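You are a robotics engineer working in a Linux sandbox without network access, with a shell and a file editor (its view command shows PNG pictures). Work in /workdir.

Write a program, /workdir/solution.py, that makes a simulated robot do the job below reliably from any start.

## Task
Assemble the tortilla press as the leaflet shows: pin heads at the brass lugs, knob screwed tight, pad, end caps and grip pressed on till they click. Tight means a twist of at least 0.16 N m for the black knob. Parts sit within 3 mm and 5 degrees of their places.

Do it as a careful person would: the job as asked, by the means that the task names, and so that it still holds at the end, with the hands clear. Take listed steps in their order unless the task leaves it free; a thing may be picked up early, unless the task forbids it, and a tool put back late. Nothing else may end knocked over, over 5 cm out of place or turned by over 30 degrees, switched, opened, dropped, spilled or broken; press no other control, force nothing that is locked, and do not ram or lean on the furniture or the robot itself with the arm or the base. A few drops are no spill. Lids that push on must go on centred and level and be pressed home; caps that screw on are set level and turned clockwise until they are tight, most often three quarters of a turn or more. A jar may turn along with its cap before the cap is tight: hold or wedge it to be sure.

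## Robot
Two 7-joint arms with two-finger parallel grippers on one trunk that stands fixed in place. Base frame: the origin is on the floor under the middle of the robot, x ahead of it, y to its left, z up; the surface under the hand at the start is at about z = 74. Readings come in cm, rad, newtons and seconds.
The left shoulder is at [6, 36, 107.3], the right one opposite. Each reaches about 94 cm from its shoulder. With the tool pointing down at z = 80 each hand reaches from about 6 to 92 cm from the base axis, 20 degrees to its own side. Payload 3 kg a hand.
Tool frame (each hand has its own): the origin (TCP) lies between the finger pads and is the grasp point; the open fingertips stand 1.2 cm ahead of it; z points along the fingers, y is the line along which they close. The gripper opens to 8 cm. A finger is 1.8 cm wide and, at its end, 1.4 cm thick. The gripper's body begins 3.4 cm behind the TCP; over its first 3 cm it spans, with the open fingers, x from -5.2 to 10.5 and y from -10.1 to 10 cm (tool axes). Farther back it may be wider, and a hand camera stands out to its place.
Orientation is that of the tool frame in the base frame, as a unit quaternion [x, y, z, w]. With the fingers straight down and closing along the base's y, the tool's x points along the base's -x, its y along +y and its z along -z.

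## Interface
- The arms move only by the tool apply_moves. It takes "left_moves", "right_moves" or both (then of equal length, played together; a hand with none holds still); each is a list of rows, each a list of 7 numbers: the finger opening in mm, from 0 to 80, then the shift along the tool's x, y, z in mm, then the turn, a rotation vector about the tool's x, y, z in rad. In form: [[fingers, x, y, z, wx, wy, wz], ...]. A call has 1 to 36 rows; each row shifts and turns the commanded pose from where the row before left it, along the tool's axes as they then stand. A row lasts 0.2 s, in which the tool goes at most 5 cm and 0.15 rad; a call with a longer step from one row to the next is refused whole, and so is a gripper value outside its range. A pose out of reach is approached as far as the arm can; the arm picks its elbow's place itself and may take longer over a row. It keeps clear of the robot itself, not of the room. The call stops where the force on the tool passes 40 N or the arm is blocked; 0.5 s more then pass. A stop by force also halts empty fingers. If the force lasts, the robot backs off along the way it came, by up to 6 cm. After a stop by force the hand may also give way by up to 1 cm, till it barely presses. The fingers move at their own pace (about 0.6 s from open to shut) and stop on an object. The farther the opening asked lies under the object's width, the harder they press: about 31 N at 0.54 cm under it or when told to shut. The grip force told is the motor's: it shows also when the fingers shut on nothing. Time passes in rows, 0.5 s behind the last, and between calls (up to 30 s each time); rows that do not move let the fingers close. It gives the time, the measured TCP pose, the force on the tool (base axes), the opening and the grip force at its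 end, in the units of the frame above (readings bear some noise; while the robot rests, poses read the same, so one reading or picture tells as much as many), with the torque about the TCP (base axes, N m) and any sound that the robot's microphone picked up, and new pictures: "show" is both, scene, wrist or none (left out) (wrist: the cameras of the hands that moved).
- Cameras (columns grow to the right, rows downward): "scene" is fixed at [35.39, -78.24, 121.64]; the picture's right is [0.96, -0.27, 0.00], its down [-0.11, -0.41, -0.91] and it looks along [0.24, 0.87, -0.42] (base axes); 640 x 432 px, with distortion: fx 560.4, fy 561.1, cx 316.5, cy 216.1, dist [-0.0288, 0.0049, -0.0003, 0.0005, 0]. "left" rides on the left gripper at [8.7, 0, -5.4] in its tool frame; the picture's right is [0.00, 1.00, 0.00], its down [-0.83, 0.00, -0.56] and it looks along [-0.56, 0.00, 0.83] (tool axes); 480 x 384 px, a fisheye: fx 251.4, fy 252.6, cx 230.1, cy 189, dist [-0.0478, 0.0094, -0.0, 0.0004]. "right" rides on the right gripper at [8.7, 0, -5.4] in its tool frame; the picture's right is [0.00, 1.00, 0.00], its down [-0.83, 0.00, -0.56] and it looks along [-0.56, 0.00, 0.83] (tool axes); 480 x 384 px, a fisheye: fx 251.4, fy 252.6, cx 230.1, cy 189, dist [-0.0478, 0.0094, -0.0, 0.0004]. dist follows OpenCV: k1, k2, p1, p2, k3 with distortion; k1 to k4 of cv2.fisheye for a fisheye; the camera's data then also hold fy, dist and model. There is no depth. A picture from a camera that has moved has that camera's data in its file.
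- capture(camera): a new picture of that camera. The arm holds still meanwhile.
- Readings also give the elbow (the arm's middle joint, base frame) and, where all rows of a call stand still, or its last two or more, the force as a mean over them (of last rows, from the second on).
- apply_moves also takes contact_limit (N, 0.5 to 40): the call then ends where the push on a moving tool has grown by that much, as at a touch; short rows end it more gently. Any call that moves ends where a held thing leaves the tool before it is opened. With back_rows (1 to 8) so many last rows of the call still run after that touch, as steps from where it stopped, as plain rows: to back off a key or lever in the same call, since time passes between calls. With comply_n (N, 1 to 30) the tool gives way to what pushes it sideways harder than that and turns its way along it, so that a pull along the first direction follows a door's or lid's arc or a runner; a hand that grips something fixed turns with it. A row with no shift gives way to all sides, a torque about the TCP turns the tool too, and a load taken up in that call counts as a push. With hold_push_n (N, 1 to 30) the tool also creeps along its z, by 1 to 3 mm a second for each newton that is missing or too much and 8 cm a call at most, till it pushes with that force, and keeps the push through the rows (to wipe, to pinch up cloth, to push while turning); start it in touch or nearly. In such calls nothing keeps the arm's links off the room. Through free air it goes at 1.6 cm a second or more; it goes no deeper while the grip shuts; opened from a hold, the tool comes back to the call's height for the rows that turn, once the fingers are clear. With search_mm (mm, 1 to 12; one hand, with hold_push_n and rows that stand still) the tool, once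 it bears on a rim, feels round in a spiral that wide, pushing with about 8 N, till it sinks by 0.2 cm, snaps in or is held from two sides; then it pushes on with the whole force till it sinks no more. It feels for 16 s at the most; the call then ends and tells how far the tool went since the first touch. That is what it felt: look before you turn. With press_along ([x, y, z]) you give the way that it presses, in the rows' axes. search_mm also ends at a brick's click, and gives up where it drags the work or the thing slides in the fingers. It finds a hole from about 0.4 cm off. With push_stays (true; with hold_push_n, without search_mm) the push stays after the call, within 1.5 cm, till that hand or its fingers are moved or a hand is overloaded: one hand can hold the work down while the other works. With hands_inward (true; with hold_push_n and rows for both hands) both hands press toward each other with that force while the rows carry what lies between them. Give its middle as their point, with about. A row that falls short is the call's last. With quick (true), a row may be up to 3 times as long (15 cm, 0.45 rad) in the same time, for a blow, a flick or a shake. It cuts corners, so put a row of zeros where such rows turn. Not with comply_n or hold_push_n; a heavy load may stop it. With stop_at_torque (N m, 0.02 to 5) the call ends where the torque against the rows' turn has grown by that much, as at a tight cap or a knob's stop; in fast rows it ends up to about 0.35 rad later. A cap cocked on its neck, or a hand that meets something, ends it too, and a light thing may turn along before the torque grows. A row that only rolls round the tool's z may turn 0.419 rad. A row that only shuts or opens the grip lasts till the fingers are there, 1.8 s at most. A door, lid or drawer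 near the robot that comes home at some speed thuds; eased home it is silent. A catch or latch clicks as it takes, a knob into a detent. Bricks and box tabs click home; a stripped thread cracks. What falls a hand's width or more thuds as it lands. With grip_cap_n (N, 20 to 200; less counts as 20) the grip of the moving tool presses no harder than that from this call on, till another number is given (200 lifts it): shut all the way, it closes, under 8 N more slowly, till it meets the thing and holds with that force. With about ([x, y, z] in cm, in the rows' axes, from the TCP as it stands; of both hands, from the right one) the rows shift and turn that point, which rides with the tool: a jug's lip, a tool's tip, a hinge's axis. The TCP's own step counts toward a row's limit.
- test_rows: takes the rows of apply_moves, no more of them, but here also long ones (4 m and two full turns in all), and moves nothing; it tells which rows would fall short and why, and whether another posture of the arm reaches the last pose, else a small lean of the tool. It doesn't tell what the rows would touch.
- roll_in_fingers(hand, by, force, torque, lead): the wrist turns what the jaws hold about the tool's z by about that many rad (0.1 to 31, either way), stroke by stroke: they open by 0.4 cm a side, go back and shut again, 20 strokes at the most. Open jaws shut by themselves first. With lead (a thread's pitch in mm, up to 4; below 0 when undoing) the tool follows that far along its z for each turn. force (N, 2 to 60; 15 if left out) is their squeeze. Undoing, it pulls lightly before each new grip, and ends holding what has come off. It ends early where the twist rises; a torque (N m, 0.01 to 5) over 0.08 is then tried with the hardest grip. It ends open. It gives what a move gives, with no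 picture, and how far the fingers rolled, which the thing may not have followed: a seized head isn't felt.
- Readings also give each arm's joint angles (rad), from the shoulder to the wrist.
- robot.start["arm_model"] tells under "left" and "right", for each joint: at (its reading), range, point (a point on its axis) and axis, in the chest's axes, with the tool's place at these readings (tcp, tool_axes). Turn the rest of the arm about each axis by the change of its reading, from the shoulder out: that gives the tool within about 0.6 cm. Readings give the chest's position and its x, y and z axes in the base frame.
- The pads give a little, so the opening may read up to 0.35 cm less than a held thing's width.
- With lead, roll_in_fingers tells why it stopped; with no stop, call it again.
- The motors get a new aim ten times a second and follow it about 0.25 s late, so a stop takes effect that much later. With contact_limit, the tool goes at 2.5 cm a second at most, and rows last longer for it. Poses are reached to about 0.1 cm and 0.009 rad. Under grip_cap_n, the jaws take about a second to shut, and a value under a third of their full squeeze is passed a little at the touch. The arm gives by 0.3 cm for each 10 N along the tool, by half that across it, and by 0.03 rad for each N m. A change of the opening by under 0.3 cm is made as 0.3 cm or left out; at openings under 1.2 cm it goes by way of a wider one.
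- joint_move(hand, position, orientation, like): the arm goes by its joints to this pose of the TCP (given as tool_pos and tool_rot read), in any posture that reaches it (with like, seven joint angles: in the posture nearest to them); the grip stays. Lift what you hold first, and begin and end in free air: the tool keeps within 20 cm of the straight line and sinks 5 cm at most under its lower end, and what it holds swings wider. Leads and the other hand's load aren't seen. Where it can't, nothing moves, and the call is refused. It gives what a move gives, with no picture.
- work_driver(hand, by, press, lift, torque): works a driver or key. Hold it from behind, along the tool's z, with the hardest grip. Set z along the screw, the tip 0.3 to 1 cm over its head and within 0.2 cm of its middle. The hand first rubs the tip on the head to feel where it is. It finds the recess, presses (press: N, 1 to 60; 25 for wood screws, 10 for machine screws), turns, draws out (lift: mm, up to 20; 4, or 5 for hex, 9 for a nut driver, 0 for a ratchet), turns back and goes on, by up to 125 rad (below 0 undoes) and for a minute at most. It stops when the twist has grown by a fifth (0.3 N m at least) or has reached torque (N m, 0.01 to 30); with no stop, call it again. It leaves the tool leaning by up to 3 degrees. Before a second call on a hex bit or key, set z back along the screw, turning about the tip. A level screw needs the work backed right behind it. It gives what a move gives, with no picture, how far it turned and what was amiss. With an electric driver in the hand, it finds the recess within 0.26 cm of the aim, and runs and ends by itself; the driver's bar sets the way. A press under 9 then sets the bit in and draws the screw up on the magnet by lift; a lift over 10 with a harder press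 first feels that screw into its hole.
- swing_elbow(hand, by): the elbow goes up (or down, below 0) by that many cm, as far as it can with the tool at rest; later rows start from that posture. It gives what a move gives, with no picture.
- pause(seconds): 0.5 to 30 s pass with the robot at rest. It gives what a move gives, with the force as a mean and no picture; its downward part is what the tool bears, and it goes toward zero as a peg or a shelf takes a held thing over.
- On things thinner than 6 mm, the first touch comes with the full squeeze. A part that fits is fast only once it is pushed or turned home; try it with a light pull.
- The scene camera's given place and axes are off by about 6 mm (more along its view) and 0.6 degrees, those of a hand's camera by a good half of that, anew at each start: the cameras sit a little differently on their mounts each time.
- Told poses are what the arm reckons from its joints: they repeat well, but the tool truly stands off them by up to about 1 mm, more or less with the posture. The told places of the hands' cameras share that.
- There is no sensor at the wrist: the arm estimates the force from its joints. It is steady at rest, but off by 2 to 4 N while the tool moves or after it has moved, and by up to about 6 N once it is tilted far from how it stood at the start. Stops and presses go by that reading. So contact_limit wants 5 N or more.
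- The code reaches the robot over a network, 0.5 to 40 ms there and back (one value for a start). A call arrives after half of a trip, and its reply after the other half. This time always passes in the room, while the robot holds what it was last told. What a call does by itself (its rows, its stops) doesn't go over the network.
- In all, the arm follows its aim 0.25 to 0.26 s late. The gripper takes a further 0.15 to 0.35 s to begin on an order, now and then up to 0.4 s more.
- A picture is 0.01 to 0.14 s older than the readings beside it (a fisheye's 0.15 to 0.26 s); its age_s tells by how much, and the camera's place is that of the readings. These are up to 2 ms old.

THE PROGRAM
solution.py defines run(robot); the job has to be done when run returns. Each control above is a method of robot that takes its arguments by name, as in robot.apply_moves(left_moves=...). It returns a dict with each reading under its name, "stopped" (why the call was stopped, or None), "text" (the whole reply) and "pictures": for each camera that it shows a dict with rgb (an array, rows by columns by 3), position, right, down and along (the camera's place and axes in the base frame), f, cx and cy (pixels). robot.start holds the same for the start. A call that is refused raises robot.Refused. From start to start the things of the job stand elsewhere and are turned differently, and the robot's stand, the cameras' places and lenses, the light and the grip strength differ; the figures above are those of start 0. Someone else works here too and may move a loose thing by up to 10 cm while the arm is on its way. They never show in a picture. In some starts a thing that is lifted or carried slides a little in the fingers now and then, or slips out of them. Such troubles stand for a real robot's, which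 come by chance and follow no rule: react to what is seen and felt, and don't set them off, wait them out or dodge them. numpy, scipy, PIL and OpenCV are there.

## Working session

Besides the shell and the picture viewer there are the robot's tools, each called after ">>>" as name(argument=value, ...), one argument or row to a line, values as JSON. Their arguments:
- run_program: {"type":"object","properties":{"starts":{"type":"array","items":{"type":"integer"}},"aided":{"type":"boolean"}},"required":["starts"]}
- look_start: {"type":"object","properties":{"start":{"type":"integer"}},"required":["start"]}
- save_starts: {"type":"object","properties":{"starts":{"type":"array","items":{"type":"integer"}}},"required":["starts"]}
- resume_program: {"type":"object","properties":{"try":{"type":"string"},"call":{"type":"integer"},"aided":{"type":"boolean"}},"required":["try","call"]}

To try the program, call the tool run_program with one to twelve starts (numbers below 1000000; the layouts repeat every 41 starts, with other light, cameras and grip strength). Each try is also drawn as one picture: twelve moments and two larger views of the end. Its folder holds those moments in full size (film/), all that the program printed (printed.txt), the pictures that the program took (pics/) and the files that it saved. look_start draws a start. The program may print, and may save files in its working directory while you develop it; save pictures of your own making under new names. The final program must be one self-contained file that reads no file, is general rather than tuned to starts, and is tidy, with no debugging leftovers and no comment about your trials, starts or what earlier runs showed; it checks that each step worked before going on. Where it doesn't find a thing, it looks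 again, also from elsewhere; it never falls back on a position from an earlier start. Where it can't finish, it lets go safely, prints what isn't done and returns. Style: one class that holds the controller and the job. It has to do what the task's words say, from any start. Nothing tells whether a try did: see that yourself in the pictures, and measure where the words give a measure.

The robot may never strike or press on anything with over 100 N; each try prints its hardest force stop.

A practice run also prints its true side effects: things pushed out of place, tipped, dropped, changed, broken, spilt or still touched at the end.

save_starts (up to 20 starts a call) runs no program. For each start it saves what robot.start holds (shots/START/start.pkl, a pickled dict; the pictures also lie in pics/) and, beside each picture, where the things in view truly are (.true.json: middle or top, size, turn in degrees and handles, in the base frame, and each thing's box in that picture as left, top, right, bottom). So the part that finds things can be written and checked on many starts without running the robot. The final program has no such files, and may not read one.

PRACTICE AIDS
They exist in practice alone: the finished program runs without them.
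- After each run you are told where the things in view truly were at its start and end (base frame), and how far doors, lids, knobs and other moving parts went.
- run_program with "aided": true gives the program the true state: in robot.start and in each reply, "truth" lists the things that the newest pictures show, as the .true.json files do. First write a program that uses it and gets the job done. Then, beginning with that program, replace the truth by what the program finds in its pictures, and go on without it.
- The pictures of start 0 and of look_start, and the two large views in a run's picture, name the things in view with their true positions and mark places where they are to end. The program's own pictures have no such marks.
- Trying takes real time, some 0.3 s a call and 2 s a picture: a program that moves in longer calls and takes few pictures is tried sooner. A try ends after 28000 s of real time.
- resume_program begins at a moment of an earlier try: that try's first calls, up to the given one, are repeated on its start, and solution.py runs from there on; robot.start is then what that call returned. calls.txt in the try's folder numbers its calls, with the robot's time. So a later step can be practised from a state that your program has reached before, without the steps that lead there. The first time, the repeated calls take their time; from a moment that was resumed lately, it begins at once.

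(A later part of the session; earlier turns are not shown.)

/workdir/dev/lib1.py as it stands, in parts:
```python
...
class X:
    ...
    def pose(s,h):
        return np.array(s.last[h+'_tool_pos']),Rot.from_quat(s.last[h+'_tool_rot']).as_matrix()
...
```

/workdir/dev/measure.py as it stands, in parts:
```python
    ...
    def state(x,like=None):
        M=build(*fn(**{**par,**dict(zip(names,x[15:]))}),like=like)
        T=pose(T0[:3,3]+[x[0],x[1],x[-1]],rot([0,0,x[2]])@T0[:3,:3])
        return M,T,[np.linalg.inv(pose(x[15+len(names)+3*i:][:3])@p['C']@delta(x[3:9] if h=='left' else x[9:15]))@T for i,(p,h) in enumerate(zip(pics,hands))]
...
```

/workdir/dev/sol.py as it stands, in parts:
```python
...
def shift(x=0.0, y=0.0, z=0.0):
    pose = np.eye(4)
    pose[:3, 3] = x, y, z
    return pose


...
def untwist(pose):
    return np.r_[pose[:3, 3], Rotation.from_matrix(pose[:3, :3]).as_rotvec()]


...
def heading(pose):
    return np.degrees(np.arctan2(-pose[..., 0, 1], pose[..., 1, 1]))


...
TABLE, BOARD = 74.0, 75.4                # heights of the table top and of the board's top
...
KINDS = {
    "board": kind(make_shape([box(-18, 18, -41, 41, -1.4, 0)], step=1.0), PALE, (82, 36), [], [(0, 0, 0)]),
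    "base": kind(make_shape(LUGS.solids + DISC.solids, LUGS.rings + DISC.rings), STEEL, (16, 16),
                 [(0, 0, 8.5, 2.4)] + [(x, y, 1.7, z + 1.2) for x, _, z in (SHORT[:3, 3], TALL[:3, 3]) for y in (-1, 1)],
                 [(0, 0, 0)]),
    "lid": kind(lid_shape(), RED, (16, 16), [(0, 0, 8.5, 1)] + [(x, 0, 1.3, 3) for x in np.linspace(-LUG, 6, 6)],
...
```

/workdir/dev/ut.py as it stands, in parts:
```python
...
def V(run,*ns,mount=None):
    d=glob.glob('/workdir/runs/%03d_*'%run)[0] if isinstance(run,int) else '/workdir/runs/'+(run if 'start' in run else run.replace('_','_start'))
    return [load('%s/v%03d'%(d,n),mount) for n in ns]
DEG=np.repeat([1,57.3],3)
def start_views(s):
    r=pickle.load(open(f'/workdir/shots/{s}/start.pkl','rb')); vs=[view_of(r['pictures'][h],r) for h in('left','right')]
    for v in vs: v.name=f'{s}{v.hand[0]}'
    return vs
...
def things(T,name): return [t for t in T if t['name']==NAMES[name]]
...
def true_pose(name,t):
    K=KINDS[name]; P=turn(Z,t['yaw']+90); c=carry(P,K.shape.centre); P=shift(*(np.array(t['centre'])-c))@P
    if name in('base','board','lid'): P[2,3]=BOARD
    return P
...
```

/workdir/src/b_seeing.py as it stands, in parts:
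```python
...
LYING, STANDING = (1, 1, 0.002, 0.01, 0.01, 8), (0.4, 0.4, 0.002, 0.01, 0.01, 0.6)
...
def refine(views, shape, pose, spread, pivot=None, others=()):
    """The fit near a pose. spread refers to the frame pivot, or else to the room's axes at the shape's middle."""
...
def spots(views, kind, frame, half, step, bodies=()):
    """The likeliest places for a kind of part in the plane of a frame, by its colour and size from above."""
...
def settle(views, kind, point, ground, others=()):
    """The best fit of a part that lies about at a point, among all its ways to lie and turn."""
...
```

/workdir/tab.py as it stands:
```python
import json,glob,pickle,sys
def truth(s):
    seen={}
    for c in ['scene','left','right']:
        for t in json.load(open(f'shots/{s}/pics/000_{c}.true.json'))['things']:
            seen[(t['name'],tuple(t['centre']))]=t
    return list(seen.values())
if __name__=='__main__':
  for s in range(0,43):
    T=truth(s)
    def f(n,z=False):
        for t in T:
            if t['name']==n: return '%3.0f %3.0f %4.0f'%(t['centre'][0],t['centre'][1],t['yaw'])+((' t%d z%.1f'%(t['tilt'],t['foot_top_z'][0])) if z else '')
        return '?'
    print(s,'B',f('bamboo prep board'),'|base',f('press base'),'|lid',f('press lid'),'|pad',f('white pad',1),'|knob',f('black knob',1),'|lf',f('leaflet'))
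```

```bash
cd /workdir; cat dev/ut.py; cat lg; cat py; ls runs | tail -30
```

```text
import sys,pickle,glob,time,json
sys.path.insert(0,'/workdir/dev'); sys.path.insert(0,'/workdir')
from sol import *
np.set_printoptions(precision=2,suppress=True,linewidth=170)
def toolpose(r,h):
    T=np.eye(4); T[:3,3]=r[h+'_tool_pos']; T[:3,:3]=Rotation.from_quat(r[h+'_tool_rot']).as_matrix(); return T
def view_of(pic,r,mount=None):
    h=min(('left','right'),key=lambda h:norm(np.array(r[h+'_tool_pos'])-pic['position']))
    T=toolpose(r,h)
    if mount is None: mount=fit_mount(pic,T,h).pose
    v=make_view(pic,T@mount,[(finger_shape(r[h+"_opening"]),T)],h); v.rgb=pic['rgb']; v.hand=h; v.tool=T; v.opening=r[h+'_opening']; return v
_M={}
def raw(path):
    x=pickle.load(open(path if path.endswith('.pkl') else path+'.pkl','rb'))
    if x['pic']['rgb'].ndim<3: x['pic']['rgb']=cv2.imdecode(x['pic']['rgb'],1)
    return x
def load(path,mount=None):
    x=raw(path); st=x.get('state'); h=st['hand']; d=path.rsplit('/',1)[0]; mount=st['mount']
    if norm(mount[:3,3])<3:
        if (d,h) not in _M:
            y=raw(d+'/v00%d'%(1+(h=='right'))); _M[d,h]=fit_mount(y['pic'],toolpose(y['read'],h),h).pose
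        mount=_M[d,h]
    v=view_of(x['pic'],x['read'],mount); v.truth=x['truth']; v.name=path.split('/')[-1][:4]; v.state=st; v.read=x['read']; v.pic=x['pic']; return v
def V(run,*ns,mount=None):
    d=glob.glob('/workdir/runs/%03d_*'%run)[0] if isinstance(run,int) else '/workdir/runs/'+(run if 'start' in run else run.replace('_','_start'))
    return [load('%s/v%03d'%(d,n),mount) for n in ns]
DEG=np.repeat([1,57.3],3)
def start_views(s):
    r=pickle.load(open(f'/workdir/shots/{s}/start.pkl','rb')); vs=[view_of(r['pictures'][h],r) for h in('left','right')]
    for v in vs: v.name=f'{s}{v.hand[0]}'
    return vs
def tile(v,uvs,size=(480,384),crop=True,label='',pad=24,gamma=.7):
    cols=[(0,255,0),(255,0,255),(0,255,255),(255,255,0)]
    if not isinstance(uvs,list): uvs=[uvs]
    al=np.vstack(uvs[:1]) if uvs else np.zeros((0,2)); al=al[(al[:,0]>0)&(al[:,0]<480)&(al[:,1]>0)&(al[:,1]<384)]
    if crop and len(al)>1: c=(al.min(0)+al.max(0))/2; k=(np.array(size)/(al.max(0)-al.min(0)+pad)).min()
    else: c=np.array([240,192]); k=size[0]/480
    A=np.array([[-k,0,size[0]/2+k*c[0]],[0,-k,size[1]/2+k*c[1]]])
    t=cv2.warpAffine((255*(v.rgb/255.)**gamma).astype(np.uint8),A,size,flags=cv2.INTER_CUBIC)
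    for i,uv in enumerate(uvs):
        for u in uv@A[:,:2].T+A[:,2]:
            x,y=int(round(u[0])),int(round(u[1]))
            if 0<=x<size[0]-1 and 0<=y<size[1]-1: t[y:y+1+(k>2),x:x+1+(k>2)]=cols[i%4]
    cv2.putText(t,(getattr(v,'name','')+' '+label),(3,13),0,.42,(255,255,0)); return t
def sheet(tiles,cols,out='/workdir/m0.png'):
    tiles=list(tiles)
    while len(tiles)%cols: tiles.append(tiles[0]*0)
    cv2.imwrite(out,np.vstack([np.hstack(tiles[i:i+cols]) for i in range(0,len(tiles),cols)])[...,::-1])
import os; os.chdir('/workdir')
from tab import truth
NAMES={'board':'bamboo prep board','base':'press base','lid':'press lid','lever':'press lever','grip':'wooden grip','knob':'black knob','pad':'white pad','pin':'steel pin','cap':'black end cap'}
def things(T,name): return [t for t in T if t['name']==NAMES[name]]
def err(name,pose,T):
    """error of the centre and of yaw against the nearest true thing"""
    c=carry(pose,KINDS[name].shape.centre); ts=things(T,name)
    if not ts: return None,None,None
    t=min(ts,key=lambda t:norm(c-t['centre'])); ax=pose[:3,0]
    return c-t['centre'],(np.degrees(np.arctan2(ax[1],ax[0]))-t['yaw']-90+180)%360-180,t
def restof(name,pose): return int(np.argmax([r[2,:3]@pose[2,:3] for r in KINDS[name].rests]))
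def true_pose(name,t):
    K=KINDS[name]; P=turn(Z,t['yaw']+90); c=carry(P,K.shape.centre); P=shift(*(np.array(t['centre'])-c))@P
    if name in('base','board','lid'): P[2,3]=BOARD
    return P
def true_world(s):
    T=truth(s); w={n:[true_pose(n,t) for t in things(T,n)] for n in NAMES}
    loose=[SimpleNamespace(name=n,kind=KINDS[n],pose=p) for n in w if n not in('board','base') for p in w[n]]
    return w['board'][0],w['base'][0],loose
def job_of(v,press=None):
    st=v.state; j=PressAssembly.__new__(PressAssembly); j.board=st['board']; j.cradles=[]; j.clicks=0; j.held=None; j.reading=v.read
    j.loose=[SimpleNamespace(name=n,kind=KINDS[n],pose=p) for n,p in st['loose']]
    j.fitted=[SimpleNamespace(name=n,kind=KINDS[n],place=p,step=STEPS[k]) for k,(n,p) in enumerate(st['fitted'])]
    j.press=None if st['press'] is None else SimpleNamespace(name='press',kind=j.press_kind(),pose=st['press'] if press is None else press)
    if st['held']: j.held=SimpleNamespace(part=SimpleNamespace(name=st['held'][0],kind=KINDS[st['held'][0]]),hand=st['held'][1],hold=st['held'][2])
    return j
def show(name,f,T):
    e,dy,t=err('base' if name=='press' else name,f.pose,T)
    if e is None: return 'share %.2f no truth'%f.share
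    if name in('press','base'): e=e-[0,0,.6]
    return 'share %.2f ev %.0f rest %d err %s dyaw %.1f tilt %s'%(f.share,f.evidence,restof('base' if name=='press' else name,f.pose),e,dy,t['tilt'])
#!/bin/bash
# lg run from to : condensed log
f=/workdir/runs/${1%_*}_start${1#*_}/log.txt
grep -v "joint t" $f | sed -e 's/stopped in row \([0-9]*\) ([a-z]* hand): the force on the tool changed.*/TOUCH row \1/' -e "s/apply {'contact_limit': \([0-9]*\)}/cl\1/" -e "s/\['\(v[0-9]*\)'\]/\1/" -e 's/  */ /g' | sed -n "${2:-1},${3:-9999}p" | cut -c1-${4:-190}
#!/bin/bash
cd /workdir; PYTHONPATH=/workdir/dev:$PYTHONPATH exec python3 "$@"
006_start0
007_start32
008_start38
009_start38
010_start38
011_start38
012_start38
013_start38
014_start38
015_start38
016_start38
017_start38
018_start22
018_start35
019_start9
020_start38
021_start38
022_start38
023_start38
024_start38
025_start3
025_start38
026_start0
026_start1
026_start12
026_start22
026_start3
026_start38
026_start5
026_start9
```

```bash
cd /workdir; ./lg 026_0 1 80 260; echo; echo ======; ./lg 026_9 1 40 260
```

```text
> survey @0
 find press v005 | share 0.65 at [70.78 3.6 75.4 ] h -177 up 1.00 err [-0.02 0. 0. ] dyaw 0.3 tilt 0
 find lid v005
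 find lever v005 | share 0.66 at [ 66.46 -30.41 76.2 ] h 0 up 1.00 err [-0.14 -0.21 -0. ] dyaw -0.6 tilt 90
 find grip v005 | share 0.75 at [ 73.12 -23.39 76.7 ] h 0 up 1.00 err [-0.07 -0.29 -0. ] dyaw -0.5 tilt 90
 find knob v005 | share 0.49 at [48.5 30.36 74. ] h -100 up 1.00 err [ 0.1 0.86 -1.41] dyaw -19.3 tilt 0
 find pad v005 | share 0.82 at [50.28 15.84 75.4 ] h -44 up 1.00 err [-0.02 0.04 0. ] dyaw 0.6 tilt 0
 find pin v005 | share 0.61 at [ 53.33 -18.42 77. ] h 91 up 1.00 err [-0. 0.01 0. ] dyaw 179.9 tilt 90 | share 0.56 at [ 59.91 -18.38 77. ] h 91 up 1.00 err [ 0.06 -0.06 -0. ] dyaw -179.8 tilt 90
 find cap v005 | share 0.60 at [68.76 -9.75 76.2 ] h 98 up 1.00 err [-0.04 -0.04 -0. ] dyaw -82.5 tilt 90 | share 0.53 at [ 74.81 -15.1 76.2 ] h 99 up 1.00 err [0. 0.02 0. ] dyaw -81.1 tilt 90
 find press v008 | share 0.70 at [70.8 3.66 75.4 ] h -177 up 1.00 err [-0. 0.06 0. ] dyaw 0.2 tilt 0
 find lid v008
 find lever v008 | share 0.58 at [ 66.46 -30.38 76.2 ] h 0 up 1.00 err [-0.14 -0.18 -0. ] dyaw -0.6 tilt 90
 find grip v008 | share 0.72 at [ 73.15 -23.28 76.7 ] h 0 up 1.00 err [-0.03 -0.18 -0. ] dyaw -0.7 tilt 90
 find knob v008 | share 0.49 at [48.5 30.36 74. ] h -100 up 1.00 err [ 0.1 0.86 -1.41] dyaw -19.3 tilt 0
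 find pad v008 | share 0.82 at [50.28 15.84 75.4 ] h -44 up 1.00 err [-0.02 0.04 0. ] dyaw 0.6 tilt 0
 find pin v008 | share 0.61 at [ 53.33 -18.42 77. ] h 91 up 1.00 err [-0. 0.01 0. ] dyaw 179.9 tilt 90 | share 0.60 at [ 59.85 -18.33 77. ] h 90 up 1.00 err [ 0.04 -0.01 0. ] dyaw 179.2 tilt 90
 find cap v008 | share 0.68 at [68.78 -9.71 76.2 ] h 95 up 1.00 err [-0.02 0. 0. ] dyaw -85.4 tilt 90 | share 0.59 at [ 74.88 -15.15 76.2 ] h 97 up 1.00 err [ 0.08 -0.03 -0. ] dyaw -83.4 tilt 90
 find press v011 | share 0.72 at [70.77 3.63 75.4 ] h -177 up 1.00 err [-0.03 0.03 0. ] dyaw 0.1 tilt 0
 find lid v011
 find lever v011 | share 0.53 at [ 66.47 -30.43 76.2 ] h 1 up 1.00 err [-0.13 -0.23 -0. ] dyaw -0.4 tilt 90
 find grip v011 | share 0.77 at [ 73.2 -23.02 76.7 ] h 1 up 1.00 err [ 0.02 0.08 -0. ] dyaw -0.4 tilt 90
 find knob v011 | share 0.46 at [48.57 30.44 74. ] h -140 up 1.00 err [ 0.17 0.94 -1.41] dyaw -58.8 tilt 0
 find pad v011 | share 0.76 at [50.29 15.84 75.4 ] h 136 up 1.00 err [-0.01 0.04 -0. ] dyaw -179.5 tilt 0
 find pin v011 | share 0.60 at [ 53.35 -18.43 77. ] h 90 up 1.00 err [ 0.03 -0. -0. ] dyaw 179.3 tilt 90 | share 0.60 at [ 59.84 -18.31 77. ] h 90 up 1.00 err [ 0.03 0.01 -0. ] dyaw 179.3 tilt 90
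 find cap v011 | share 0.67 at [ 74.86 -15.13 76.2 ] h -95 up 1.00 err [ 0.06 -0.05 -0. ] dyaw 84.7 tilt 90 | share 0.66 at [68.76 -9.72 76.2 ] h -84 up 1.00 err [-0.04 -0.04 -0. ] dyaw 95.8 tilt 90
 find press v014 | share 0.73 at [70.78 3.63 75.4 ] h -177 up 1.00 err [-0.02 0.03 0. ] dyaw 0.3 tilt 0
 find lid v014
 find lever v014 | share 0.47 at [ 66.55 -30.33 76.2 ] h -0 up 1.00 err [-0.05 -0.13 -0. ] dyaw -1.0 tilt 90
 find grip v014 | share 0.74 at [ 73.3 -23.16 76.7 ] h 1 up 1.00 err [ 0.12 -0.06 -0. ] dyaw -0.4 tilt 90
 find knob v014 | share 0.46 at [48.57 30.44 74. ] h -20 up 1.00 err [ 0.17 0.94 -1.41] dyaw 61.2 tilt 0
 find pad v014 | share 0.76 at [50.29 15.84 75.4 ] h 136 up 1.00 err [-0.01 0.04 -0. ] dyaw -179.5 tilt 0
 find pin v014 | share 0.60 at [ 59.84 -18.31 77. ] h 90 up 1.00 err [ 0.03 0.01 -0. ] dyaw 179.3 tilt 90 | share 0.60 at [ 53.35 -18.43 77. ] h 90 up 1.00 err [ 0.03 -0. -0. ] dyaw 179.3 tilt 90
 find cap v014 | share 0.67 at [ 74.86 -15.13 76.2 ] h -95 up 1.00 err [ 0.06 -0.05 -0. ] dyaw 84.7 tilt 90 | share 0.65 at [68.77 -9.69 76.2 ] h 94 up 1.00 err [-0.03 0.03 -0. ] dyaw -85.6 tilt 90
> place_base @72
 track press v015 share 0.74 err [ 0.04 -0.19 0.01] dyaw -0.1 tilt 0
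 .78 r cl9 at [60.46 2.87 80.45] F [0.9, 0.5, 1.2] op 5.7
 fingers r 0.0 4.31
 .80 r cl25 at [49.45 -3.08 81.16] F [3.3, -0.2, -5.2] op 4.28
 .81 r cl20 at [49.39 -3.11 81.05] F [-6.6, -8.6, 16.3] op 4.28 TOUCH row 5
 fingers r 6.3 6.23
 .83 r cl7 at [49.38 -3.09 81.02] F [0.9, 1.6, -3.9] op 6.28 TOUCH row 3
 fingers r 8.3 7.91
 .86 r cl7 at [49.27 -3.14 81.14] F [0.9, 1.0, -5.4] op 7.94 TOUCH row 3
 fingers r 9.9 7.94
 .89 r cl7 at [49.25 -3.18 84.38] F [0.8, -0.7, -11.7] op 7.96
 > locate press @89
 find press v017 | share 0.73 at [66.66 0.66 75.4 ] h -163 up 1.00 err [ 0.06 -0.14 0. ] dyaw 0.1 tilt 0
 find press v019 | share 0.79 at [66.63 0.85 75.4 ] h -163 up 1.00 err [0.03 0.05 0. ] dyaw 0.2 tilt 0
 track press v020 share 0.68 err [-0.11 0.05 0. ] dyaw 0.1 tilt 0
 home_in l [-0.08 0.01 -0.02 -0.21 -0.15 -0.01]
 .116 l cl9 at [76.45 3.97 77.71] F [-2.1, 0.3, 1.4] op 5.7
 fingers l 0.0 4.31
 .118 l cl25 at [60.7 7.94 78.63] F [-0.4, 2.1, -1.8] op 4.3
 .119 l cl25 at [59.44 8.7 78.6 ] F [-2.2, -3.0, -4.3] op 4.3
 .120 l cl20 at [59.52 8.81 77.87] F [-0.4, 0.1, 1.0] op 4.3
 fingers l 6.3 6.3
 .122 l cl7 at [59.5 8.83 81.14] F [-2.8, 0.6, 1.0] op 6.3
 > locate press @122
 find press v022 | share 0.69 at [54.63 -0.56 75.4 ] h -119 up 1.00 err [ 0.13 -0.16 0. ] dyaw -0.8 tilt 0
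> do_step 0 lid @133
 > survey @133
 find press v025 | share 0.70 at [54.55 -0.39 75.4 ] h -118 up 1.00 err [0.05 0.01 0. ] dyaw -0.2 tilt 0
 find lid v025
 find lever v025 | share 0.63 at [ 66.44 -30.42 76.2 ] h 1 up 1.00 err [-0.16 -0.22 -0. ] dyaw -0.5 tilt 90
 find grip v025 | share 0.71 at [ 73.09 -23.35 76.7 ] h 1 up 1.00 err [-0.1 -0.25 -0. ] dyaw -0.4 tilt 90
 find knob v025 | share 0.61 at [48.56 30.35 74. ] h 120 up 1.00 err [ 0.16 0.85 -1.41] dyaw -159.1 tilt 0
 find pad v025 | share 0.71 at [50.29 15.83 75.4 ] h 136 up 1.00 err [-0.01 0.03 0. ] dyaw -179.3 tilt 0
 find pin v025 | share 0.65 at [ 53.54 -18.74 76.3 ] h 88 up 1.00 err [ 0.32 -0.32 -0.93] dyaw 177.2 tilt 90 | share 0.58 at [ 59.9 -18.34 77. ] h 91 up 1.00 err [ 0.08 -0.02 0. ] dyaw 179.6 tilt 90
 find cap v025 | share 0.59 at [68.76 -9.75 76.2 ] h 98 up 1.00 err [-0.04 -0.04 -0. ] dyaw -83.3 tilt 90 | share 0.53 at [ 74.83 -15.08 76.2 ] h 99 up 1.00 err [0.03 0.03 0. ] dyaw -82.4 tilt 90
 find press v028 | share 0.71 at [54.57 -0.38 75.4 ] h -118 up 1.00 err [0.07 0.02 0. ] dyaw -0.3 tilt 0
 find lid v028
 find lever v028 | share 0.57 at [ 66.45 -30.37 76.2 ] h 0 up 1.00 err [-0.15 -0.17 -0. ] dyaw -0.6 tilt 90
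 find grip v028 | share 0.71 at [ 73.14 -23.26 76.7 ] h 0 up 1.00 err [-0.04 -0.16 -0. ] dyaw -0.6 tilt 90
 find knob v028 | share 0.61 at [48.56 30.35 74. ] h 120 up 1.00 err [ 0.16 0.85 -1.41] dyaw -159.1 tilt 0
 find pad v028 | share 0.71 at [50.29 15.83 75.4 ] h 136 up 1.00 err [-0.01 0.03 0. ] dyaw -179.3 tilt 0
 find pin v028 | share 0.65 at [ 53.54 -18.74 76.3 ] h 88 up 1.00 err [ 0.32 -0.32 -0.93] dyaw 177.2 tilt 90 | share 0.61 at [ 59.87 -18.33 77. ] h 90 up 1.00 err [ 0.06 -0. 0. ] dyaw 179.2 tilt 90
 find cap v028 | share 0.66 at [68.78 -9.74 76.2 ] h 95 up 1.00 err [-0.02 -0.02 -0. ] dyaw -85.7 tilt 90 | share 0.58 at [ 74.88 -15.16 76.2 ] h 96 up 1.00 err [ 0.08 -0.05 0. ] dyaw -84.7 tilt 90
 find press v031 | share 0.71 at [54.57 -0.38 75.4 ] h -118 up 1.00 err [0.07 0.02 0. ] dyaw -0.3 tilt 0
 find lid v031
 find lever v031 | share 0.55 at [ 66.5 -30.42 76.2 ] h 1 up 1.00 err [-0.1 -0.22 -0. ] dyaw -0.3 tilt 90

======
> survey @0
 find press v005 | share 0.65 at [57.26 8.01 75.4 ] h -1 up 1.00 err [ 0.06 -0.19 0.01] dyaw 0.3 tilt 0
 find lid v005
 find lever v005 | share 0.65 at [ 55.41 -27.34 76.2 ] h -1 up 1.00 err [ 0.21 -0.04 -0. ] dyaw -0.2 tilt 90
 find grip v005 | share 0.73 at [ 62.22 -20.62 76.7 ] h -1 up 1.00 err [ 0.14 -0.22 0. ] dyaw -0.3 tilt 90
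 find knob v005
 find pad v005 | share 0.69 at [39.19 28.36 75.4 ] h -41 up 1.00 err [ 0.09 -0.14 -0. ] dyaw 179.4 tilt 0
 find pin v005 | share 0.62 at [ 42.34 -15.36 77. ] h 89 up 1.00 err [ 0.06 -0.23 0. ] dyaw -179.5 tilt 90 | share 0.54 at [ 48.88 -15.48 77. ] h 87 up 1.00 err [ 0.21 -0.26 0. ] dyaw 177.7 tilt 90
 find cap v005 | share 0.59 at [58.05 -7.13 76.2 ] h 82 up 1.00 err [ 0.05 -0.21 0. ] dyaw -96.9 tilt 90 | share 0.54 at [ 64.04 -12.72 76.2 ] h 98 up 1.00 err [ 0.14 -0.2 0. ] dyaw -80.7 tilt 90
 find press v008 | share 0.72 at [57.24 8.06 75.4 ] h -0 up 1.00 err [ 0.04 -0.14 0.01] dyaw 0.5 tilt 0
 find lid v008
 find lever v008 | share 0.57 at [ 55.4 -27.32 76.2 ] h -1 up 1.00 err [ 0.2 -0.02 -0. ] dyaw -0.1 tilt 90
 find grip v008 | share 0.81 at [ 62.19 -20.62 76.7 ] h -1 up 1.00 err [ 0.1 -0.22 -0. ] dyaw 0.2 tilt 90
 find knob v008
 find pad v008 | share 0.69 at [39.19 28.36 75.4 ] h -41 up 1.00 err [ 0.09 -0.14 -0. ] dyaw 179.4 tilt 0
 find pin v008 | share 0.62 at [ 42.34 -15.36 77. ] h 89 up 1.00 err [ 0.06 -0.23 0. ] dyaw -179.5 tilt 90 | share 0.57 at [ 48.79 -15.46 77. ] h 89 up 1.00 err [ 0.02 -0.24 0. ] dyaw -179.7 tilt 90
 find cap v008 | share 0.69 at [58.02 -7.08 76.2 ] h 85 up 1.00 err [ 0.02 -0.17 -0. ] dyaw -93.9 tilt 90 | share 0.63 at [ 64.03 -12.68 76.2 ] h 95 up 1.00 err [ 0.13 -0.17 -0. ] dyaw -84.4 tilt 90
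 find press v011 | share 0.68 at [57.32 8.08 75.4 ] h -1 up 1.00 err [ 0.12 -0.12 0.01] dyaw 0.4 tilt 0
 find lid v011
 find lever v011 | share 0.55 at [ 55.39 -27.3 76.2 ] h -1 up 1.00 err [ 0.19 0. -0. ] dyaw -0.2 tilt 90
 find grip v011 | share 0.74 at [ 62.33 -20.58 76.7 ] h -1 up 1.00 err [ 0.25 -0.18 0. ] dyaw 0.5 tilt 90
 find knob v011
 find pad v011 | share 0.61 at [39.22 28.37 75.4 ] h 140 up 1.00 err [ 0.12 -0.13 -0. ] dyaw -0.4 tilt 0
 find pin v011 | share 0.57 at [ 42.37 -15.33 77. ] h 89 up 1.00 err [ 0.12 -0.21 -0. ] dyaw 179.6 tilt 90 | share 0.48 at [ 48.78 -15.42 77. ] h 89 up 1.00 err [ 0.01 -0.19 0. ] dyaw -179.7 tilt 90
 find cap v011 | share 0.62 at [ 64.13 -12.66 76.2 ] h 83 up 1.00 err [ 0.23 -0.14 0. ] dyaw -96.4 tilt 90 | share 0.60 at [58.1 -7.08 76.2 ] h -97 up 1.00 err [ 0.1 -0.19 0. ] dyaw 84.3 tilt 90
 find press v014 | share 0.68 at [57.31 8.08 75.4 ] h -1 up 1.00 err [ 0.11 -0.12 0.01] dyaw 0.4 tilt 0
 find lid v014
 find lever v014 | share 0.58 at [ 55.42 -27.3 76.2 ] h -1 up 1.00 err [ 0.22 -0. 0. ] dyaw -0.1 tilt 90
 find grip v014 | share 0.69 at [ 62.33 -20.37 76.7 ] h -1 up 1.00 err [0.24 0.03 0. ] dyaw -0.3 tilt 90
 find knob v014
 find pad v014 | share 0.61 at [39.22 28.37 75.4 ] h 140 up 1.00 err [ 0.12 -0.13 -0. ] dyaw -0.4 tilt 0
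 find pin v014 | share 0.57 at [ 42.37 -15.33 77. ] h 89 up 1.00 err [ 0.12 -0.21 -0. ] dyaw 179.6 tilt 90 | share 0.47 at [ 48.93 -15.39 77. ] h 88 up 1.00 err [ 0.2 -0.17 0. ] dyaw 179.4 tilt 90
 find cap v014 | share 0.56 at [57.95 -6.94 76.2 ] h 97 up 1.00 err [-0.05 -0.03 -0. ] dyaw -81.8 tilt 90 | share 0.52 at [ 63.94 -12.56 76.2 ] h 98 up 1.00 err [ 0.04 -0.04 -0. ] dyaw -80.7 tilt 90
> place_base @68
 !! SETBACK the press isn't where it was
> recover @75
 > locate press @75
 find press v017 | share 0.67 at [51.5 2.75 75.4 ] h 1 up 1.00 err [ 0.1 -0.05 0.01] dyaw 0.0 tilt 0
 find press v019 | share 0.68 at [51.53 2.85 75.4 ] h 1 up 1.00 err [0.13 0.05 0.01] dyaw -0.5 tilt 0
> place_base @87
```

```bash
cd /workdir; cat > dev/q1.py <<'E'
from ut import *
for run in ['026_0','026_9','026_12','026_22','026_1','026_3','026_5','026_38']:
    v=V(run,3)[0]; b=v.state['board']; t=things(V(run,1)[0].truth,'board')
    print(run,'board',b[:2,3],'%.1f'%heading(b),[(x['centre'],x['yaw']) for x in t], [(x['centre']) for x in things(V(run,1)[0].truth,'lid')], 'mount',untwist(v.state['mount'])*DEG)
E
./py dev/q1.py
```

```text
026_0 board [ 65.76 -12.34] 0.8 [([65.5, 5.3, 75.5], -89.0)] [[69.6, 34.0, 76.9]] mount [  8.94  -0.11  -5.1  -26.75 -26.84  87.05]
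026_9 board [ 55.08 -12.29] -0.4 [([55.2, 8.2, 75.5], -91.0)] [[61.3, 29.6, 76.9]] mount [  7.85   0.39  -4.72 -26.89 -26.67  87.17]
026_12 board [ 66.32 -21.71] -2.0 [([67.2, -1.0, 75.5], -92.0)] [[74.3, 25.1, 76.9]] mount [  9.17   0.25  -5.82 -26.75 -26.66  87.11]
026_22 board [ 65.48 -21.59] 0.4 [([65.3, -4.4, 75.5], -90.0)] [[62.8, 22.6, 76.9]] mount [  8.35   0.19  -5.22 -26.74 -26.76  87.01]
026_1 board [66.76  7.26] -2.5 [([66.7, 7.4, 75.5], -92.0)] [[73.9, 33.4, 76.9]] mount [  8.98   0.01  -5.69 -26.84 -26.69  87.16]
026_3 board [61.39 -6.29] 0.6 [([61.3, -6.3, 75.5], -89.0)] [[64.2, 13.8, 76.9]] mount [  8.87   0.12  -5.37 -26.81 -26.79  86.98]
026_5 board [66.04 -4.66] -0.1 [([66.1, -4.6, 75.5], -90.0)] [[72.7, 22.0, 76.9]] mount [  8.73   0.34  -5.35 -26.77 -26.78  87.12]
026_38 board [56.73 -6.46] 0.6 [([56.7, -6.4, 75.5], -89.0)] [[63.6, 22.1, 76.9]] mount [  8.31   0.17  -4.51 -26.8  -26.81  87.04]
```

```bash
cd /workdir; ls shots | wc -l; cat > dev/q2.py <<'E'
from ut import *
kind=KINDS['board']; tiles=[]
for s in sorted(int(x) for x in os.listdir('shots')):
    views=start_views(s); T=truth(s); t=things(T,'board')[0]
    likely = spots(views, kind, shift(60, 0, BOARD), (40, 70), 1.0)[:2]
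    fits=[settle(views, kind, point, BOARD) for _, point in likely]
    tp=true_pose('board',t)
    print(s,'true',t['centre'][:2],'share@true %.2f ev %.0f'%(refine(views,kind.shape,tp,LYING).share,refine(views,kind.shape,tp,LYING).evidence),' | '.join('%.2f %s -> %s share %.2f ev %.0f'%(a,(p[:2]-t['centre'][:2]).round(0),(f.pose[:2,3]-t['centre'][:2]).round(1),f.share,f.evidence) for (a,p),f in zip(likely,fits)))
E
./py dev/q2.py
```

```text
43
0 true [65.5, 5.3] share@true 0.77 ev 694 0.69 [  0. -17.] -> [  0.3 -17.6] share 0.55 ev 387 | 0.46 [ 24. -21.] -> [ 23.4 -22.8] share 0.36 ev 95
1 true [66.7, 7.4] share@true 0.76 ev 660 0.79 [ 0. -0.] -> [ 0.1 -0.1] share 0.76 ev 660 | 0.69 [ -1. -13.] -> [ -0.6 -14.6] share 0.59 ev 390
2 true [70.6, 9.5] share@true 0.62 ev 563 0.55 [-1. -0.] -> [ 0.2 -0. ] share 0.62 ev 565 | 0.44 [  0. -20.] -> [  0.1 -21.2] share 0.43 ev 215
3 true [61.3, -6.3] share@true 0.78 ev 880 0.56 [-0.  0.] -> [0.1 0. ] share 0.78 ev 880 | 0.49 [  1. -20.] -> [  0.3 -20.9] share 0.59 ev 532
4 true [65.9, 7.0] share@true 0.70 ev 572 0.56 [  0. -18.] -> [ -0.5 -18.7] share 0.47 ev 266 | 0.49 [ 19. -33.] -> [ 22.2 -29.9] share 0.27 ev -33
5 true [66.1, -4.6] share@true 0.70 ev 788 0.61 [ -0. -16.] -> [ -0.1 -17.1] share 0.54 ev 454 | 0.47 [-1. -0.] -> [-0.1 -0.1] share 0.71 ev 790
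6 true [65.3, -6.6] share@true 0.68 ev 653 0.70 [  1. -20.] -> [  0.3 -20.7] share 0.56 ev 447 | 0.56 [  1. -35.] -> [  0.3 -35.5] share 0.43 ev 221
7 true [51.3, -13.1] share@true 0.78 ev 644 0.57 [-0.  0.] -> [-0.1  0. ] share 0.78 ev 645 | 0.52 [ -0. -15.] -> [ -0.  -14.1] share 0.63 ev 445
8 true [66.1, -7.4] share@true 0.65 ev 538 0.85 [  1. -13.] -> [  0.2 -13.9] share 0.47 ev 277 | 0.63 [  5. -35.] -> [  1.6 -33.6] share 0.33 ev 53
9 true [55.2, 8.2] share@true 0.63 ev 336 0.64 [  1. -23.] -> [ -0.1 -20.5] share 0.48 ev 192 | 0.56 [ -0. -42.] -> [  1.2 -42.9] share 0.33 ev 29
10 true [65.5, -3.0] share@true 0.74 ev 761 0.59 [ 24. -22.] -> [ 22.9 -22.8] share 0.43 ev 212 | 0.55 [0. 0.] -> [-0.1  0.1] share 0.74 ev 761
11 true [57.1, 8.5] share@true 0.76 ev 622 0.62 [ 25. -42.] -> [ 24.1 -42.2] share 0.32 ev 25 | 0.61 [ -2. -32.] -> [  1.  -32.2] share 0.49 ev 280
12 true [67.2, -1.0] share@true 0.64 ev 559 0.78 [ -1. -21.] -> [ -0.9 -20.7] share 0.51 ev 357 | 0.76 [ -1. -34.] -> [ -1.3 -31.7] share 0.38 ev 138
13 true [60.8, -3.9] share@true 0.67 ev 530 0.66 [-1. -0.] -> [-0.4  0.1] share 0.67 ev 530 | 0.41 [  0. -22.] -> [ -0.1 -18.6] share 0.44 ev 201
14 true [66.2, 5.4] share@true 0.60 ev 610 0.60 [ 24. -22.] -> [ 23.5 -22.3] share 0.35 ev 89 | 0.54 [  1. -16.] -> [  0.2 -16.4] share 0.47 ev 331
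15 true [69.8, 12.3] share@true 0.71 ev 764 0.74 [ 11. -30.] -> [ 13.5 -29.1] share 0.21 ev -151 | 0.73 [  1. -23.] -> [ -0.2 -23.8] share 0.53 ev 406
16 true [51.0, -7.9] share@true 0.77 ev 654 0.68 [ 0. -0.] -> [-0.1 -0.1] share 0.77 ev 654 | 0.46 [  1. -29.] -> [  0.4 -25.9] share 0.46 ev 203
17 true [65.6, 5.1] share@true 0.62 ev 625 0.62 [ -1. -16.] -> [ -0.  -16.9] share 0.48 ev 367 | 0.59 [ 23. -22.] -> [ 23.1 -22.6] share 0.36 ev 98
18 true [57.0, 5.1] share@true 0.80 ev 578 0.61 [ 0. -0.] -> [-0.1  0. ] share 0.80 ev 578 | 0.59 [  0. -16.] -> [  0.  -16.6] share 0.58 ev 327
19 true [60.5, -3.0] share@true 0.65 ev 589 0.58 [ -0. -17.] -> [  0.3 -18.9] share 0.47 ev 293 | 0.52 [ 18. -33.] -> [ 15.8 -32. ] share 0.16 ev -232
20 true [71.5, 3.5] share@true 0.67 ev 622 0.82 [ -0. -20.] -> [ -0.8 -20.4] share 0.54 ev 409 | 0.63 [ -2. -38.] -> [ -1.2 -37.1] share 0.38 ev 140
21 true [61.2, -1.1] share@true 0.72 ev 560 0.84 [-0.  0.] -> [-0.2  0.1] share 0.72 ev 560 | 0.42 [-15.  -1.] -> [-16.9   0.9] share 0.24 ev -69
22 true [65.3, -4.4] share@true 0.58 ev 519 0.80 [  1. -17.] -> [  0.2 -17.2] share 0.46 ev 297 | 0.58 [ -0. -35.] -> [  0.3 -31.7] share 0.37 ev 125
23 true [61.0, -1.5] share@true 0.83 ev 606 0.58 [  0. -14.] -> [  0.1 -15.3] share 0.54 ev 279 | 0.54 [ 19. -32.] -> [ 22.9 -31.1] share 0.16 ev -182
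24 true [60.4, 9.3] share@true 0.69 ev 556 0.73 [ -0. -20.] -> [  0.1 -20.4] share 0.56 ev 322 | 0.62 [ 1. -0.] -> [0.1 0. ] share 0.69 ev 556
25 true [64.8, 6.1] share@true 0.72 ev 730 0.62 [ 19. -32.] -> [ 22.9 -28.8] share 0.24 ev -91 | 0.60 [  0. -17.] -> [ -0.1 -17.7] share 0.57 ev 487
26 true [62.3, 4.5] share@true 0.82 ev 740 0.65 [-0. -0.] -> [-0.1 -0.4] share 0.82 ev 739 | 0.49 [ -1. -22.] -> [ -0.6 -22.2] share 0.58 ev 380
27 true [60.5, -3.0] share@true 0.70 ev 711 0.77 [ -0. -20.] -> [  0.1 -18.4] share 0.54 ev 410 | 0.73 [ -0. -34.] -> [  0.2 -34.7] share 0.40 ev 158
28 true [61.8, 0.5] share@true 0.76 ev 801 0.64 [ 0. -0.] -> [-0. -0.] share 0.76 ev 802 | 0.48 [ -1. -16.] -> [ -0.5 -12.7] share 0.64 ev 591
29 true [60.2, 0.6] share@true 0.71 ev 721 0.46 [ -5. -38.] -> [ -1.9 -35.5] share 0.26 ev -49 | 0.46 [ -0. -17.] -> [ -0.  -16.8] share 0.57 ev 478
30 true [56.2, 5.9] share@true 0.74 ev 622 0.61 [-0.  0.] -> [-0.2  0.1] share 0.74 ev 622 | 0.40 [  1. -18.] -> [  0.2 -17.2] share 0.60 ev 384
31 true [65.7, -5.7] share@true 0.74 ev 555 0.49 [-1. -0.] -> [-0.3 -0.1] share 0.74 ev 555 | 0.42 [ 23. -22.] -> [ 22.6 -23.1] share 0.31 ev 13
32 true [50.5, -3.0] share@true 0.75 ev 455 1.05 [  0. -19.] -> [ -0.2 -19.3] share 0.57 ev 278 | 0.90 [ -0. -35.] -> [ -0.2 -34.1] share 0.38 ev 85
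33 true [66.7, -4.6] share@true 0.69 ev 714 0.82 [ -2. -30.] -> [ -1.1 -27.8] share 0.40 ev 178 | 0.82 [ -1. -16.] -> [ -0.7 -17.6] share 0.52 ev 397
34 true [57.3, 11.6] share@true 0.80 ev 498 0.47 [ -1. -22.] -> [ -0.5 -18.5] share 0.61 ev 302 | 0.45 [-1. -1.] -> [-0.2  0.1] share 0.80 ev 498
35 true [67.1, -8.7] share@true 0.75 ev 789 0.69 [ 15. -34.] -> [ 19.  -35.9] share 0.40 ev 133 | 0.68 [  1. -12.] -> [  0.7 -12.8] share 0.54 ev 419
36 true [66.1, 3.5] share@true 0.68 ev 582 0.65 [  1. -18.] -> [  0.2 -15.8] share 0.54 ev 387 | 0.53 [ 24. -36.] -> [ 23.2 -38.8] share 0.42 ev 156
37 true [55.8, 2.8] share@true 0.69 ev 427 0.64 [ -1. -38.] -> [ -0.7 -40.5] share 0.31 ev 11 | 0.51 [ -1. -21.] -> [ -0.3 -19.6] share 0.46 ev 189
38 true [56.7, -6.4] share@true 0.81 ev 848 0.54 [ 0. -1.] -> [ 0.  -0.1] share 0.81 ev 849 | 0.42 [  1. -45.] -> [  0.5 -44.8] share 0.41 ev 152
39 true [67.3, 8.6] share@true 0.85 ev 919 0.51 [ -0. -20.] -> [  0.  -20.2] share 0.62 ev 537 | 0.50 [-0. -1.] -> [-0. -0.] share 0.85 ev 919
40 true [66.6, 13.5] share@true 0.71 ev 755 0.80 [  0. -20.] -> [  0.3 -19.3] share 0.58 ev 519 | 0.56 [ -1. -32.] -> [  0.4 -32.4] share 0.44 ev 258
41 true [65.5, 5.4] share@true 0.70 ev 706 0.81 [ -0. -18.] -> [  0.3 -17.5] share 0.53 ev 421 | 0.54 [ 22. -33.] -> [ 23.7 -36.1] share 0.27 ev -33
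42 true [66.7, 7.4] share@true 0.65 ev 608 1.12 [ -1. -17.] -> [ -0.6 -15. ] share 0.46 ev 280 | 0.56 [ 22. -35.] -> [ 21.6 -38. ] share 0.38 ev 118
```

```bash
cd /workdir; sed -n 70,92p runs/026_start0/calls.txt | cut -c1-220; ls runs/026_start0 | head -20; ls runs/026_start0/film; ./lg 026_5 1 200 220 | grep -v "^ *find" | head -40;  ./lg 026_22 1 200 220 | grep -v "^ *find" | head -40
```

```text
70 141.6 s joint_move
71 142.3 s apply_moves
72 143.4 s apply_moves
73 160.4 s apply_moves
74 162.4 s joint_move
75 163.2 s apply_moves
76 164.3 s apply_moves
77 166.0 s apply_moves
78 168.2 s apply_moves
79 170.0 s apply_moves
80 177.9 s apply_moves
81 179.7 s apply_moves
82 184.9 s apply_moves
83 185.9 s apply_moves
84 187.4 s apply_moves
85 188.8 s apply_moves
86 190.0 s apply_moves
87 191.5 s apply_moves
88 192.4 s apply_moves
89 194.8 s apply_moves
90 196.5 s apply_moves
91 197.6 s apply_moves
92 198.4 s apply_moves
calls.txt
film
film.png
log.txt
pics
printed.txt
solution.py
v001.pkl
v002.pkl
v003.pkl
v004.pkl
v005.pkl
v006.pkl
v007.pkl
v008.pkl
v009.pkl
v010.pkl
v011.pkl
v012.pkl
v013.pkl
00_0s.png
01_47s.png
02_80s.png
03_127s.png
04_190s.png
05_244s.png
06_339s.png
07_440s.png
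08_640s.png
09_881s.png
10_993s.png
11_1113s.png
> survey @0
> place_base @16
 track press v006 share 0.71 err [ 0.09 -0.05 0.01] dyaw -0.6 tilt 0
 .22 r cl9 at [61.06 -5.88 80.42] F [-0.9, 1.2, 2.7] op 5.71
 fingers r 0.0 4.28
 .24 r cl25 at [46.92 -6.34 81.19] F [0.5, 0.9, -5.6] op 4.28
 .25 r cl25 at [ 53.28 -15.96 81.12] F [-2.3, 1.7, -5.0] op 4.28
 .26 r cl20 at [ 53.17 -15.98 81.09] F [0.0, -1.6, -4.7] op 4.28 stopped in row 4 (right hand): the force on the tool passed its limit at 46 N (the readings are from after the stop); the commanded pose is now the me
 .27 r apply {} at [ 52.99 -15.9 81.04] F [-5.9, 0.4, 0.7] op 6.22 stopped in row 1 (right hand): the force on the tool passed its limit at 40 N (the readings are from after the stop); the commanded pose is now the me
 !! SETBACK the right arm was held up
> recover @27
 > locate press @28
 > survey @34
 !! SETBACK the base is nowhere to be seen
> recover @106
> place_base @106
Traceback (most recent call last):
 File "solution.py", line 1381, in run
 try: dev_run(job)
 ~~~~~~~^^^^^
 File "solution.py", line 1378, in dev_run
 def dev_run(job): job.run()
 ~~~~~~~^^
 File "solution.py", line 1281, in run
 self.persist(self.place_base)
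 ~~~~~~~~~~~~^^^^^^^^^^^^^^^^^
 File "solution.py", line 1263, in persist
 return action(*arguments)
 File "solution.py", line 1330, in g
 try: return f(self, *a, **k)
 ~^^^^^^^^^^^^^^^
 File "solution.py", line 1063, in place_base
 plan = plan_drag(self.press.pose, self.board, self.loose, self.posts(self.press))
 ^^^^^^^^^^^^^^^
AttributeError: 'NoneType' object has no attribute 'pose'

calls 106 views 20 clock 212.3 real 298
> survey @0
> place_base @72
 track press v015 share 0.72 err [-0.18 -0.12 0. ] dyaw 0.4 tilt 0
 .83 l cl9 at [63.4 -3.96 80.45] F [-0.6, -0.1, 1.1] op 5.7
 fingers l 0.0 4.3
 .85 l cl25 at [61.81 10.74 81.42] F [0.5, -0.4, -10.9] op 4.29
 .86 l cl25 at [62.44 11.22 81.43] F [-0.8, -0.1, -11.4] op 4.29
 .87 l cl20 at [62.44 11.19 80.98] F [-0.7, -1.4, -1.4] op 4.29
 fingers l 6.3 6.25
 .89 l cl7 at [62.41 11.14 80.99] F [-3.6, 1.4, -4.8] op 6.27 TOUCH row 4
 fingers l 8.3 7.93
 .92 l cl7 at [62.49 11.27 80.97] F [-1.4, 1.7, -1.0] op 7.96 TOUCH row 2
 fingers l 9.9 7.96
 .95 l cl7 at [62.35 11.31 80.96] F [-5.4, 1.8, -1.6] op 7.94 TOUCH row 3
 !! SETBACK the fingers cling to a part
> recover @96
 > locate press @97
> place_base @114
 !! SETBACK the press isn't where it was
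> recover @121
 > locate press @122
> place_base @133
 !! SETBACK the press isn't where it was
> recover @140
 > locate press @141
> place_base @152
 !! SETBACK the press isn't where it was
> recover @159
 > locate press @160
> place_base @171
 !! SETBACK the press isn't where it was
> withdraw @178
calls 183 views 29 clock 360.7 real 398
```

```bash
cd /workdir; cat > solution.py <<'E'
import numpy as np, cv2
from scipy.spatial.transform import Rotation
def run(robot):
    n=[0]
    def rep(tag,r,pics=True):
        t=[(x['centre'],x['yaw'],x['tilt']) for x in (r.get('truth') or []) if x['name']=='press base']
        print(tag,r['right_tool_pos'],r['right_tool_rot'],'F',r['right_contact_force'],'T',r['right_ft_torque'],'op',r['right_opening'],(r.get('stopped') or '')[:60],t)
        for k,p in (r.get('pictures') or {}).items():
            cv2.imwrite('x%02d_%s.png'%(n[0],k),p['rgb'][...,::-1])
        n[0]+=1
    def mv(tag,rows,**k):
        rep(tag,robot.apply_moves(right_moves=rows,show='both',**k))
    mv('still',[[0,0,0,0,0,0,0]]*3)
    for i in range(4): mv('down',[[0,0,0,2,0,0,0]]+[[0,0,0,0,0,0,0]]*2)
    mv('open',[[62,0,0,0,0,0,0]]*3)
    for i in range(3): mv('up',[[62,0,0,-2,0,0,0]]*3+[[62,0,0,0,0,0,0]]*2)
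E
```

```text
(no output)
```

>>> resume_program(
  try="026_start5",
  call=25,
  aided=true,
)

```text
start 5: the program ran to its end; ended at 78 s after 9 calls; force stops 1, the hardest at 40 N; side effects: tp base is still touched; picture: runs/027_start5/film.png
truly, at the start (base frame, cm): press base middle [70.7, -2.2, 79.3], turned 111.0 degrees; press lid middle [72.7, 22.0, 76.9], turned 95.0 degrees; press lever middle [66.7, -40.1, 76.2], turned -90.0 degrees; steel pin middle [53.6, -25.9, 77.0], turned -180.0 degrees; steel pin middle [60.1, -25.8, 77.0], turned -180.0 degrees; white pad middle [46.0, 9.8, 75.1], turned -178.0 degrees; black knob middle [54.0, 20.6, 76.8], turned 54.0 degrees; wooden grip middle [73.4, -33.0, 76.7], turned -90.0 degrees; black end cap middle [69.1, -19.6, 76.2], turned 89.0 degrees; black end cap middle [75.1, -25.1, 76.2], turned 89.0 degrees; bamboo prep board middle [66.1, -4.6, 75.5], turned -90.0 degrees
truly, at the end (base frame, cm): press base middle [60.8, -8.3, 80.2], turned 140.0 degrees; press lid middle [72.7, 22.0, 76.9], turned 95.0 degrees; press lever middle [66.7, -40.1, 76.2], turned -90.0 degrees; steel pin middle [53.6, -25.9, 77.0], turned -180.0 degrees; steel pin middle [60.1, -25.8, 77.0], turned -180.0 degrees; white pad middle [46.0, 9.8, 75.1], turned -178.0 degrees; black knob middle [54.0, 20.6, 76.8], turned 54.0 degrees; wooden grip middle [73.4, -33.0, 76.7], turned -90.0 degrees; black end cap middle [69.1, -19.6, 76.2], turned 90.0 degrees; black end cap middle [75.1, -25.1, 76.2], turned 90.0 degrees; bamboo prep board middle [65.9, -4.6, 75.5], turned -90.0 degrees
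still [53.29, -15.94, 81.18] [-0.425, 0.905, 0.0, -0.002] F [-2.3, 2.3, -4.9] T [-0.14, -0.16, -0.36] op 4.28  [([60.2, -7.7, 79.4], 140.0, 0)]
down [53.21, -16.01, 81.06] [-0.426, 0.905, 0.0, 0.0] F [1.1, 1.1, -5.9] T [-0.32, 0.08, -0.49] op 4.28  [([60.1, -7.7, 79.3], 140.0, 0)]
down [53.21, -15.95, 81.06] [-0.424, 0.906, -0.003, 0.002] F [-0.2, -2.5, -0.1] T [0.56, 0.1, -0.4] op 4.28  [([60.1, -7.7, 79.3], 140.0, 0)]
down [53.23, -16.0, 81.06] [-0.424, 0.906, -0.003, 0.002] F [-2.1, -1.1, -1.1] T [-0.03, -0.41, -0.42] op 4.28 stopped in row 3 (right hand): the force on the tool passed  [([60.1, -7.7, 79.3], 140.0, 0)]
down [53.24, -15.98, 81.06] [-0.425, 0.905, -0.003, 0.002] F [-3.2, -1.3, 5.9] T [0.78, 0.26, -0.1] op 4.28  [([60.1, -7.7, 79.3], 140.0, 0)]
open [53.08, -15.83, 81.04] [-0.43, 0.903, -0.004, 0.002] F [-4.4, 0.6, -0.3] T [0.04, 0.09, 0.02] op 6.12  [([60.6, -8.0, 79.3], 141.0, 0)]
up [53.17, -15.92, 81.18] [-0.431, 0.902, -0.002, -0.002] F [-0.1, 3.3, -8.1] T [-0.21, 0.45, 0.13] op 6.15  [([60.6, -8.1, 79.4], 141.0, 1)]
up [53.23, -15.95, 81.71] [-0.425, 0.905, -0.008, -0.013] F [-0.7, 1.3, -12.0] T [-0.78, 0.7, -0.15] op 6.19  [([60.8, -8.3, 79.6], 140.0, 2)]
up [53.22, -15.96, 82.3] [-0.424, 0.905, -0.009, -0.015] F [0.0, -0.6, -12.0] T [-0.62, 0.88, -0.27] op 6.19  [([60.8, -8.3, 80.2], 140.0, 2)]
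```

```bash
cd /workdir/runs/027_start5; ls; python3 -c "
import cv2,numpy as np
ims=[]
for n in (0,4,5,8):
    r=cv2.imread('x%02d_right.png'%n); r=cv2.rotate(r,cv2.ROTATE_180); ims.append(cv2.resize(r[20:260,90:410],(640,480),interpolation=cv2.INTER_CUBIC))
cv2.imwrite('/workdir/m0.png',np.vstack([np.hstack(ims[:2]),np.hstack(ims[2:])]))
"
```

```text
calls.txt
film
film.png
pics
printed.txt
solution.py
x00_right.png
x00_scene.png
x01_right.png
x01_scene.png
x02_right.png
x02_scene.png
x03_right.png
x03_scene.png
x04_right.png
x04_scene.png
x05_right.png
x05_scene.png
x06_right.png
x06_scene.png
x07_right.png
x07_scene.png
x08_right.png
x08_scene.png
```

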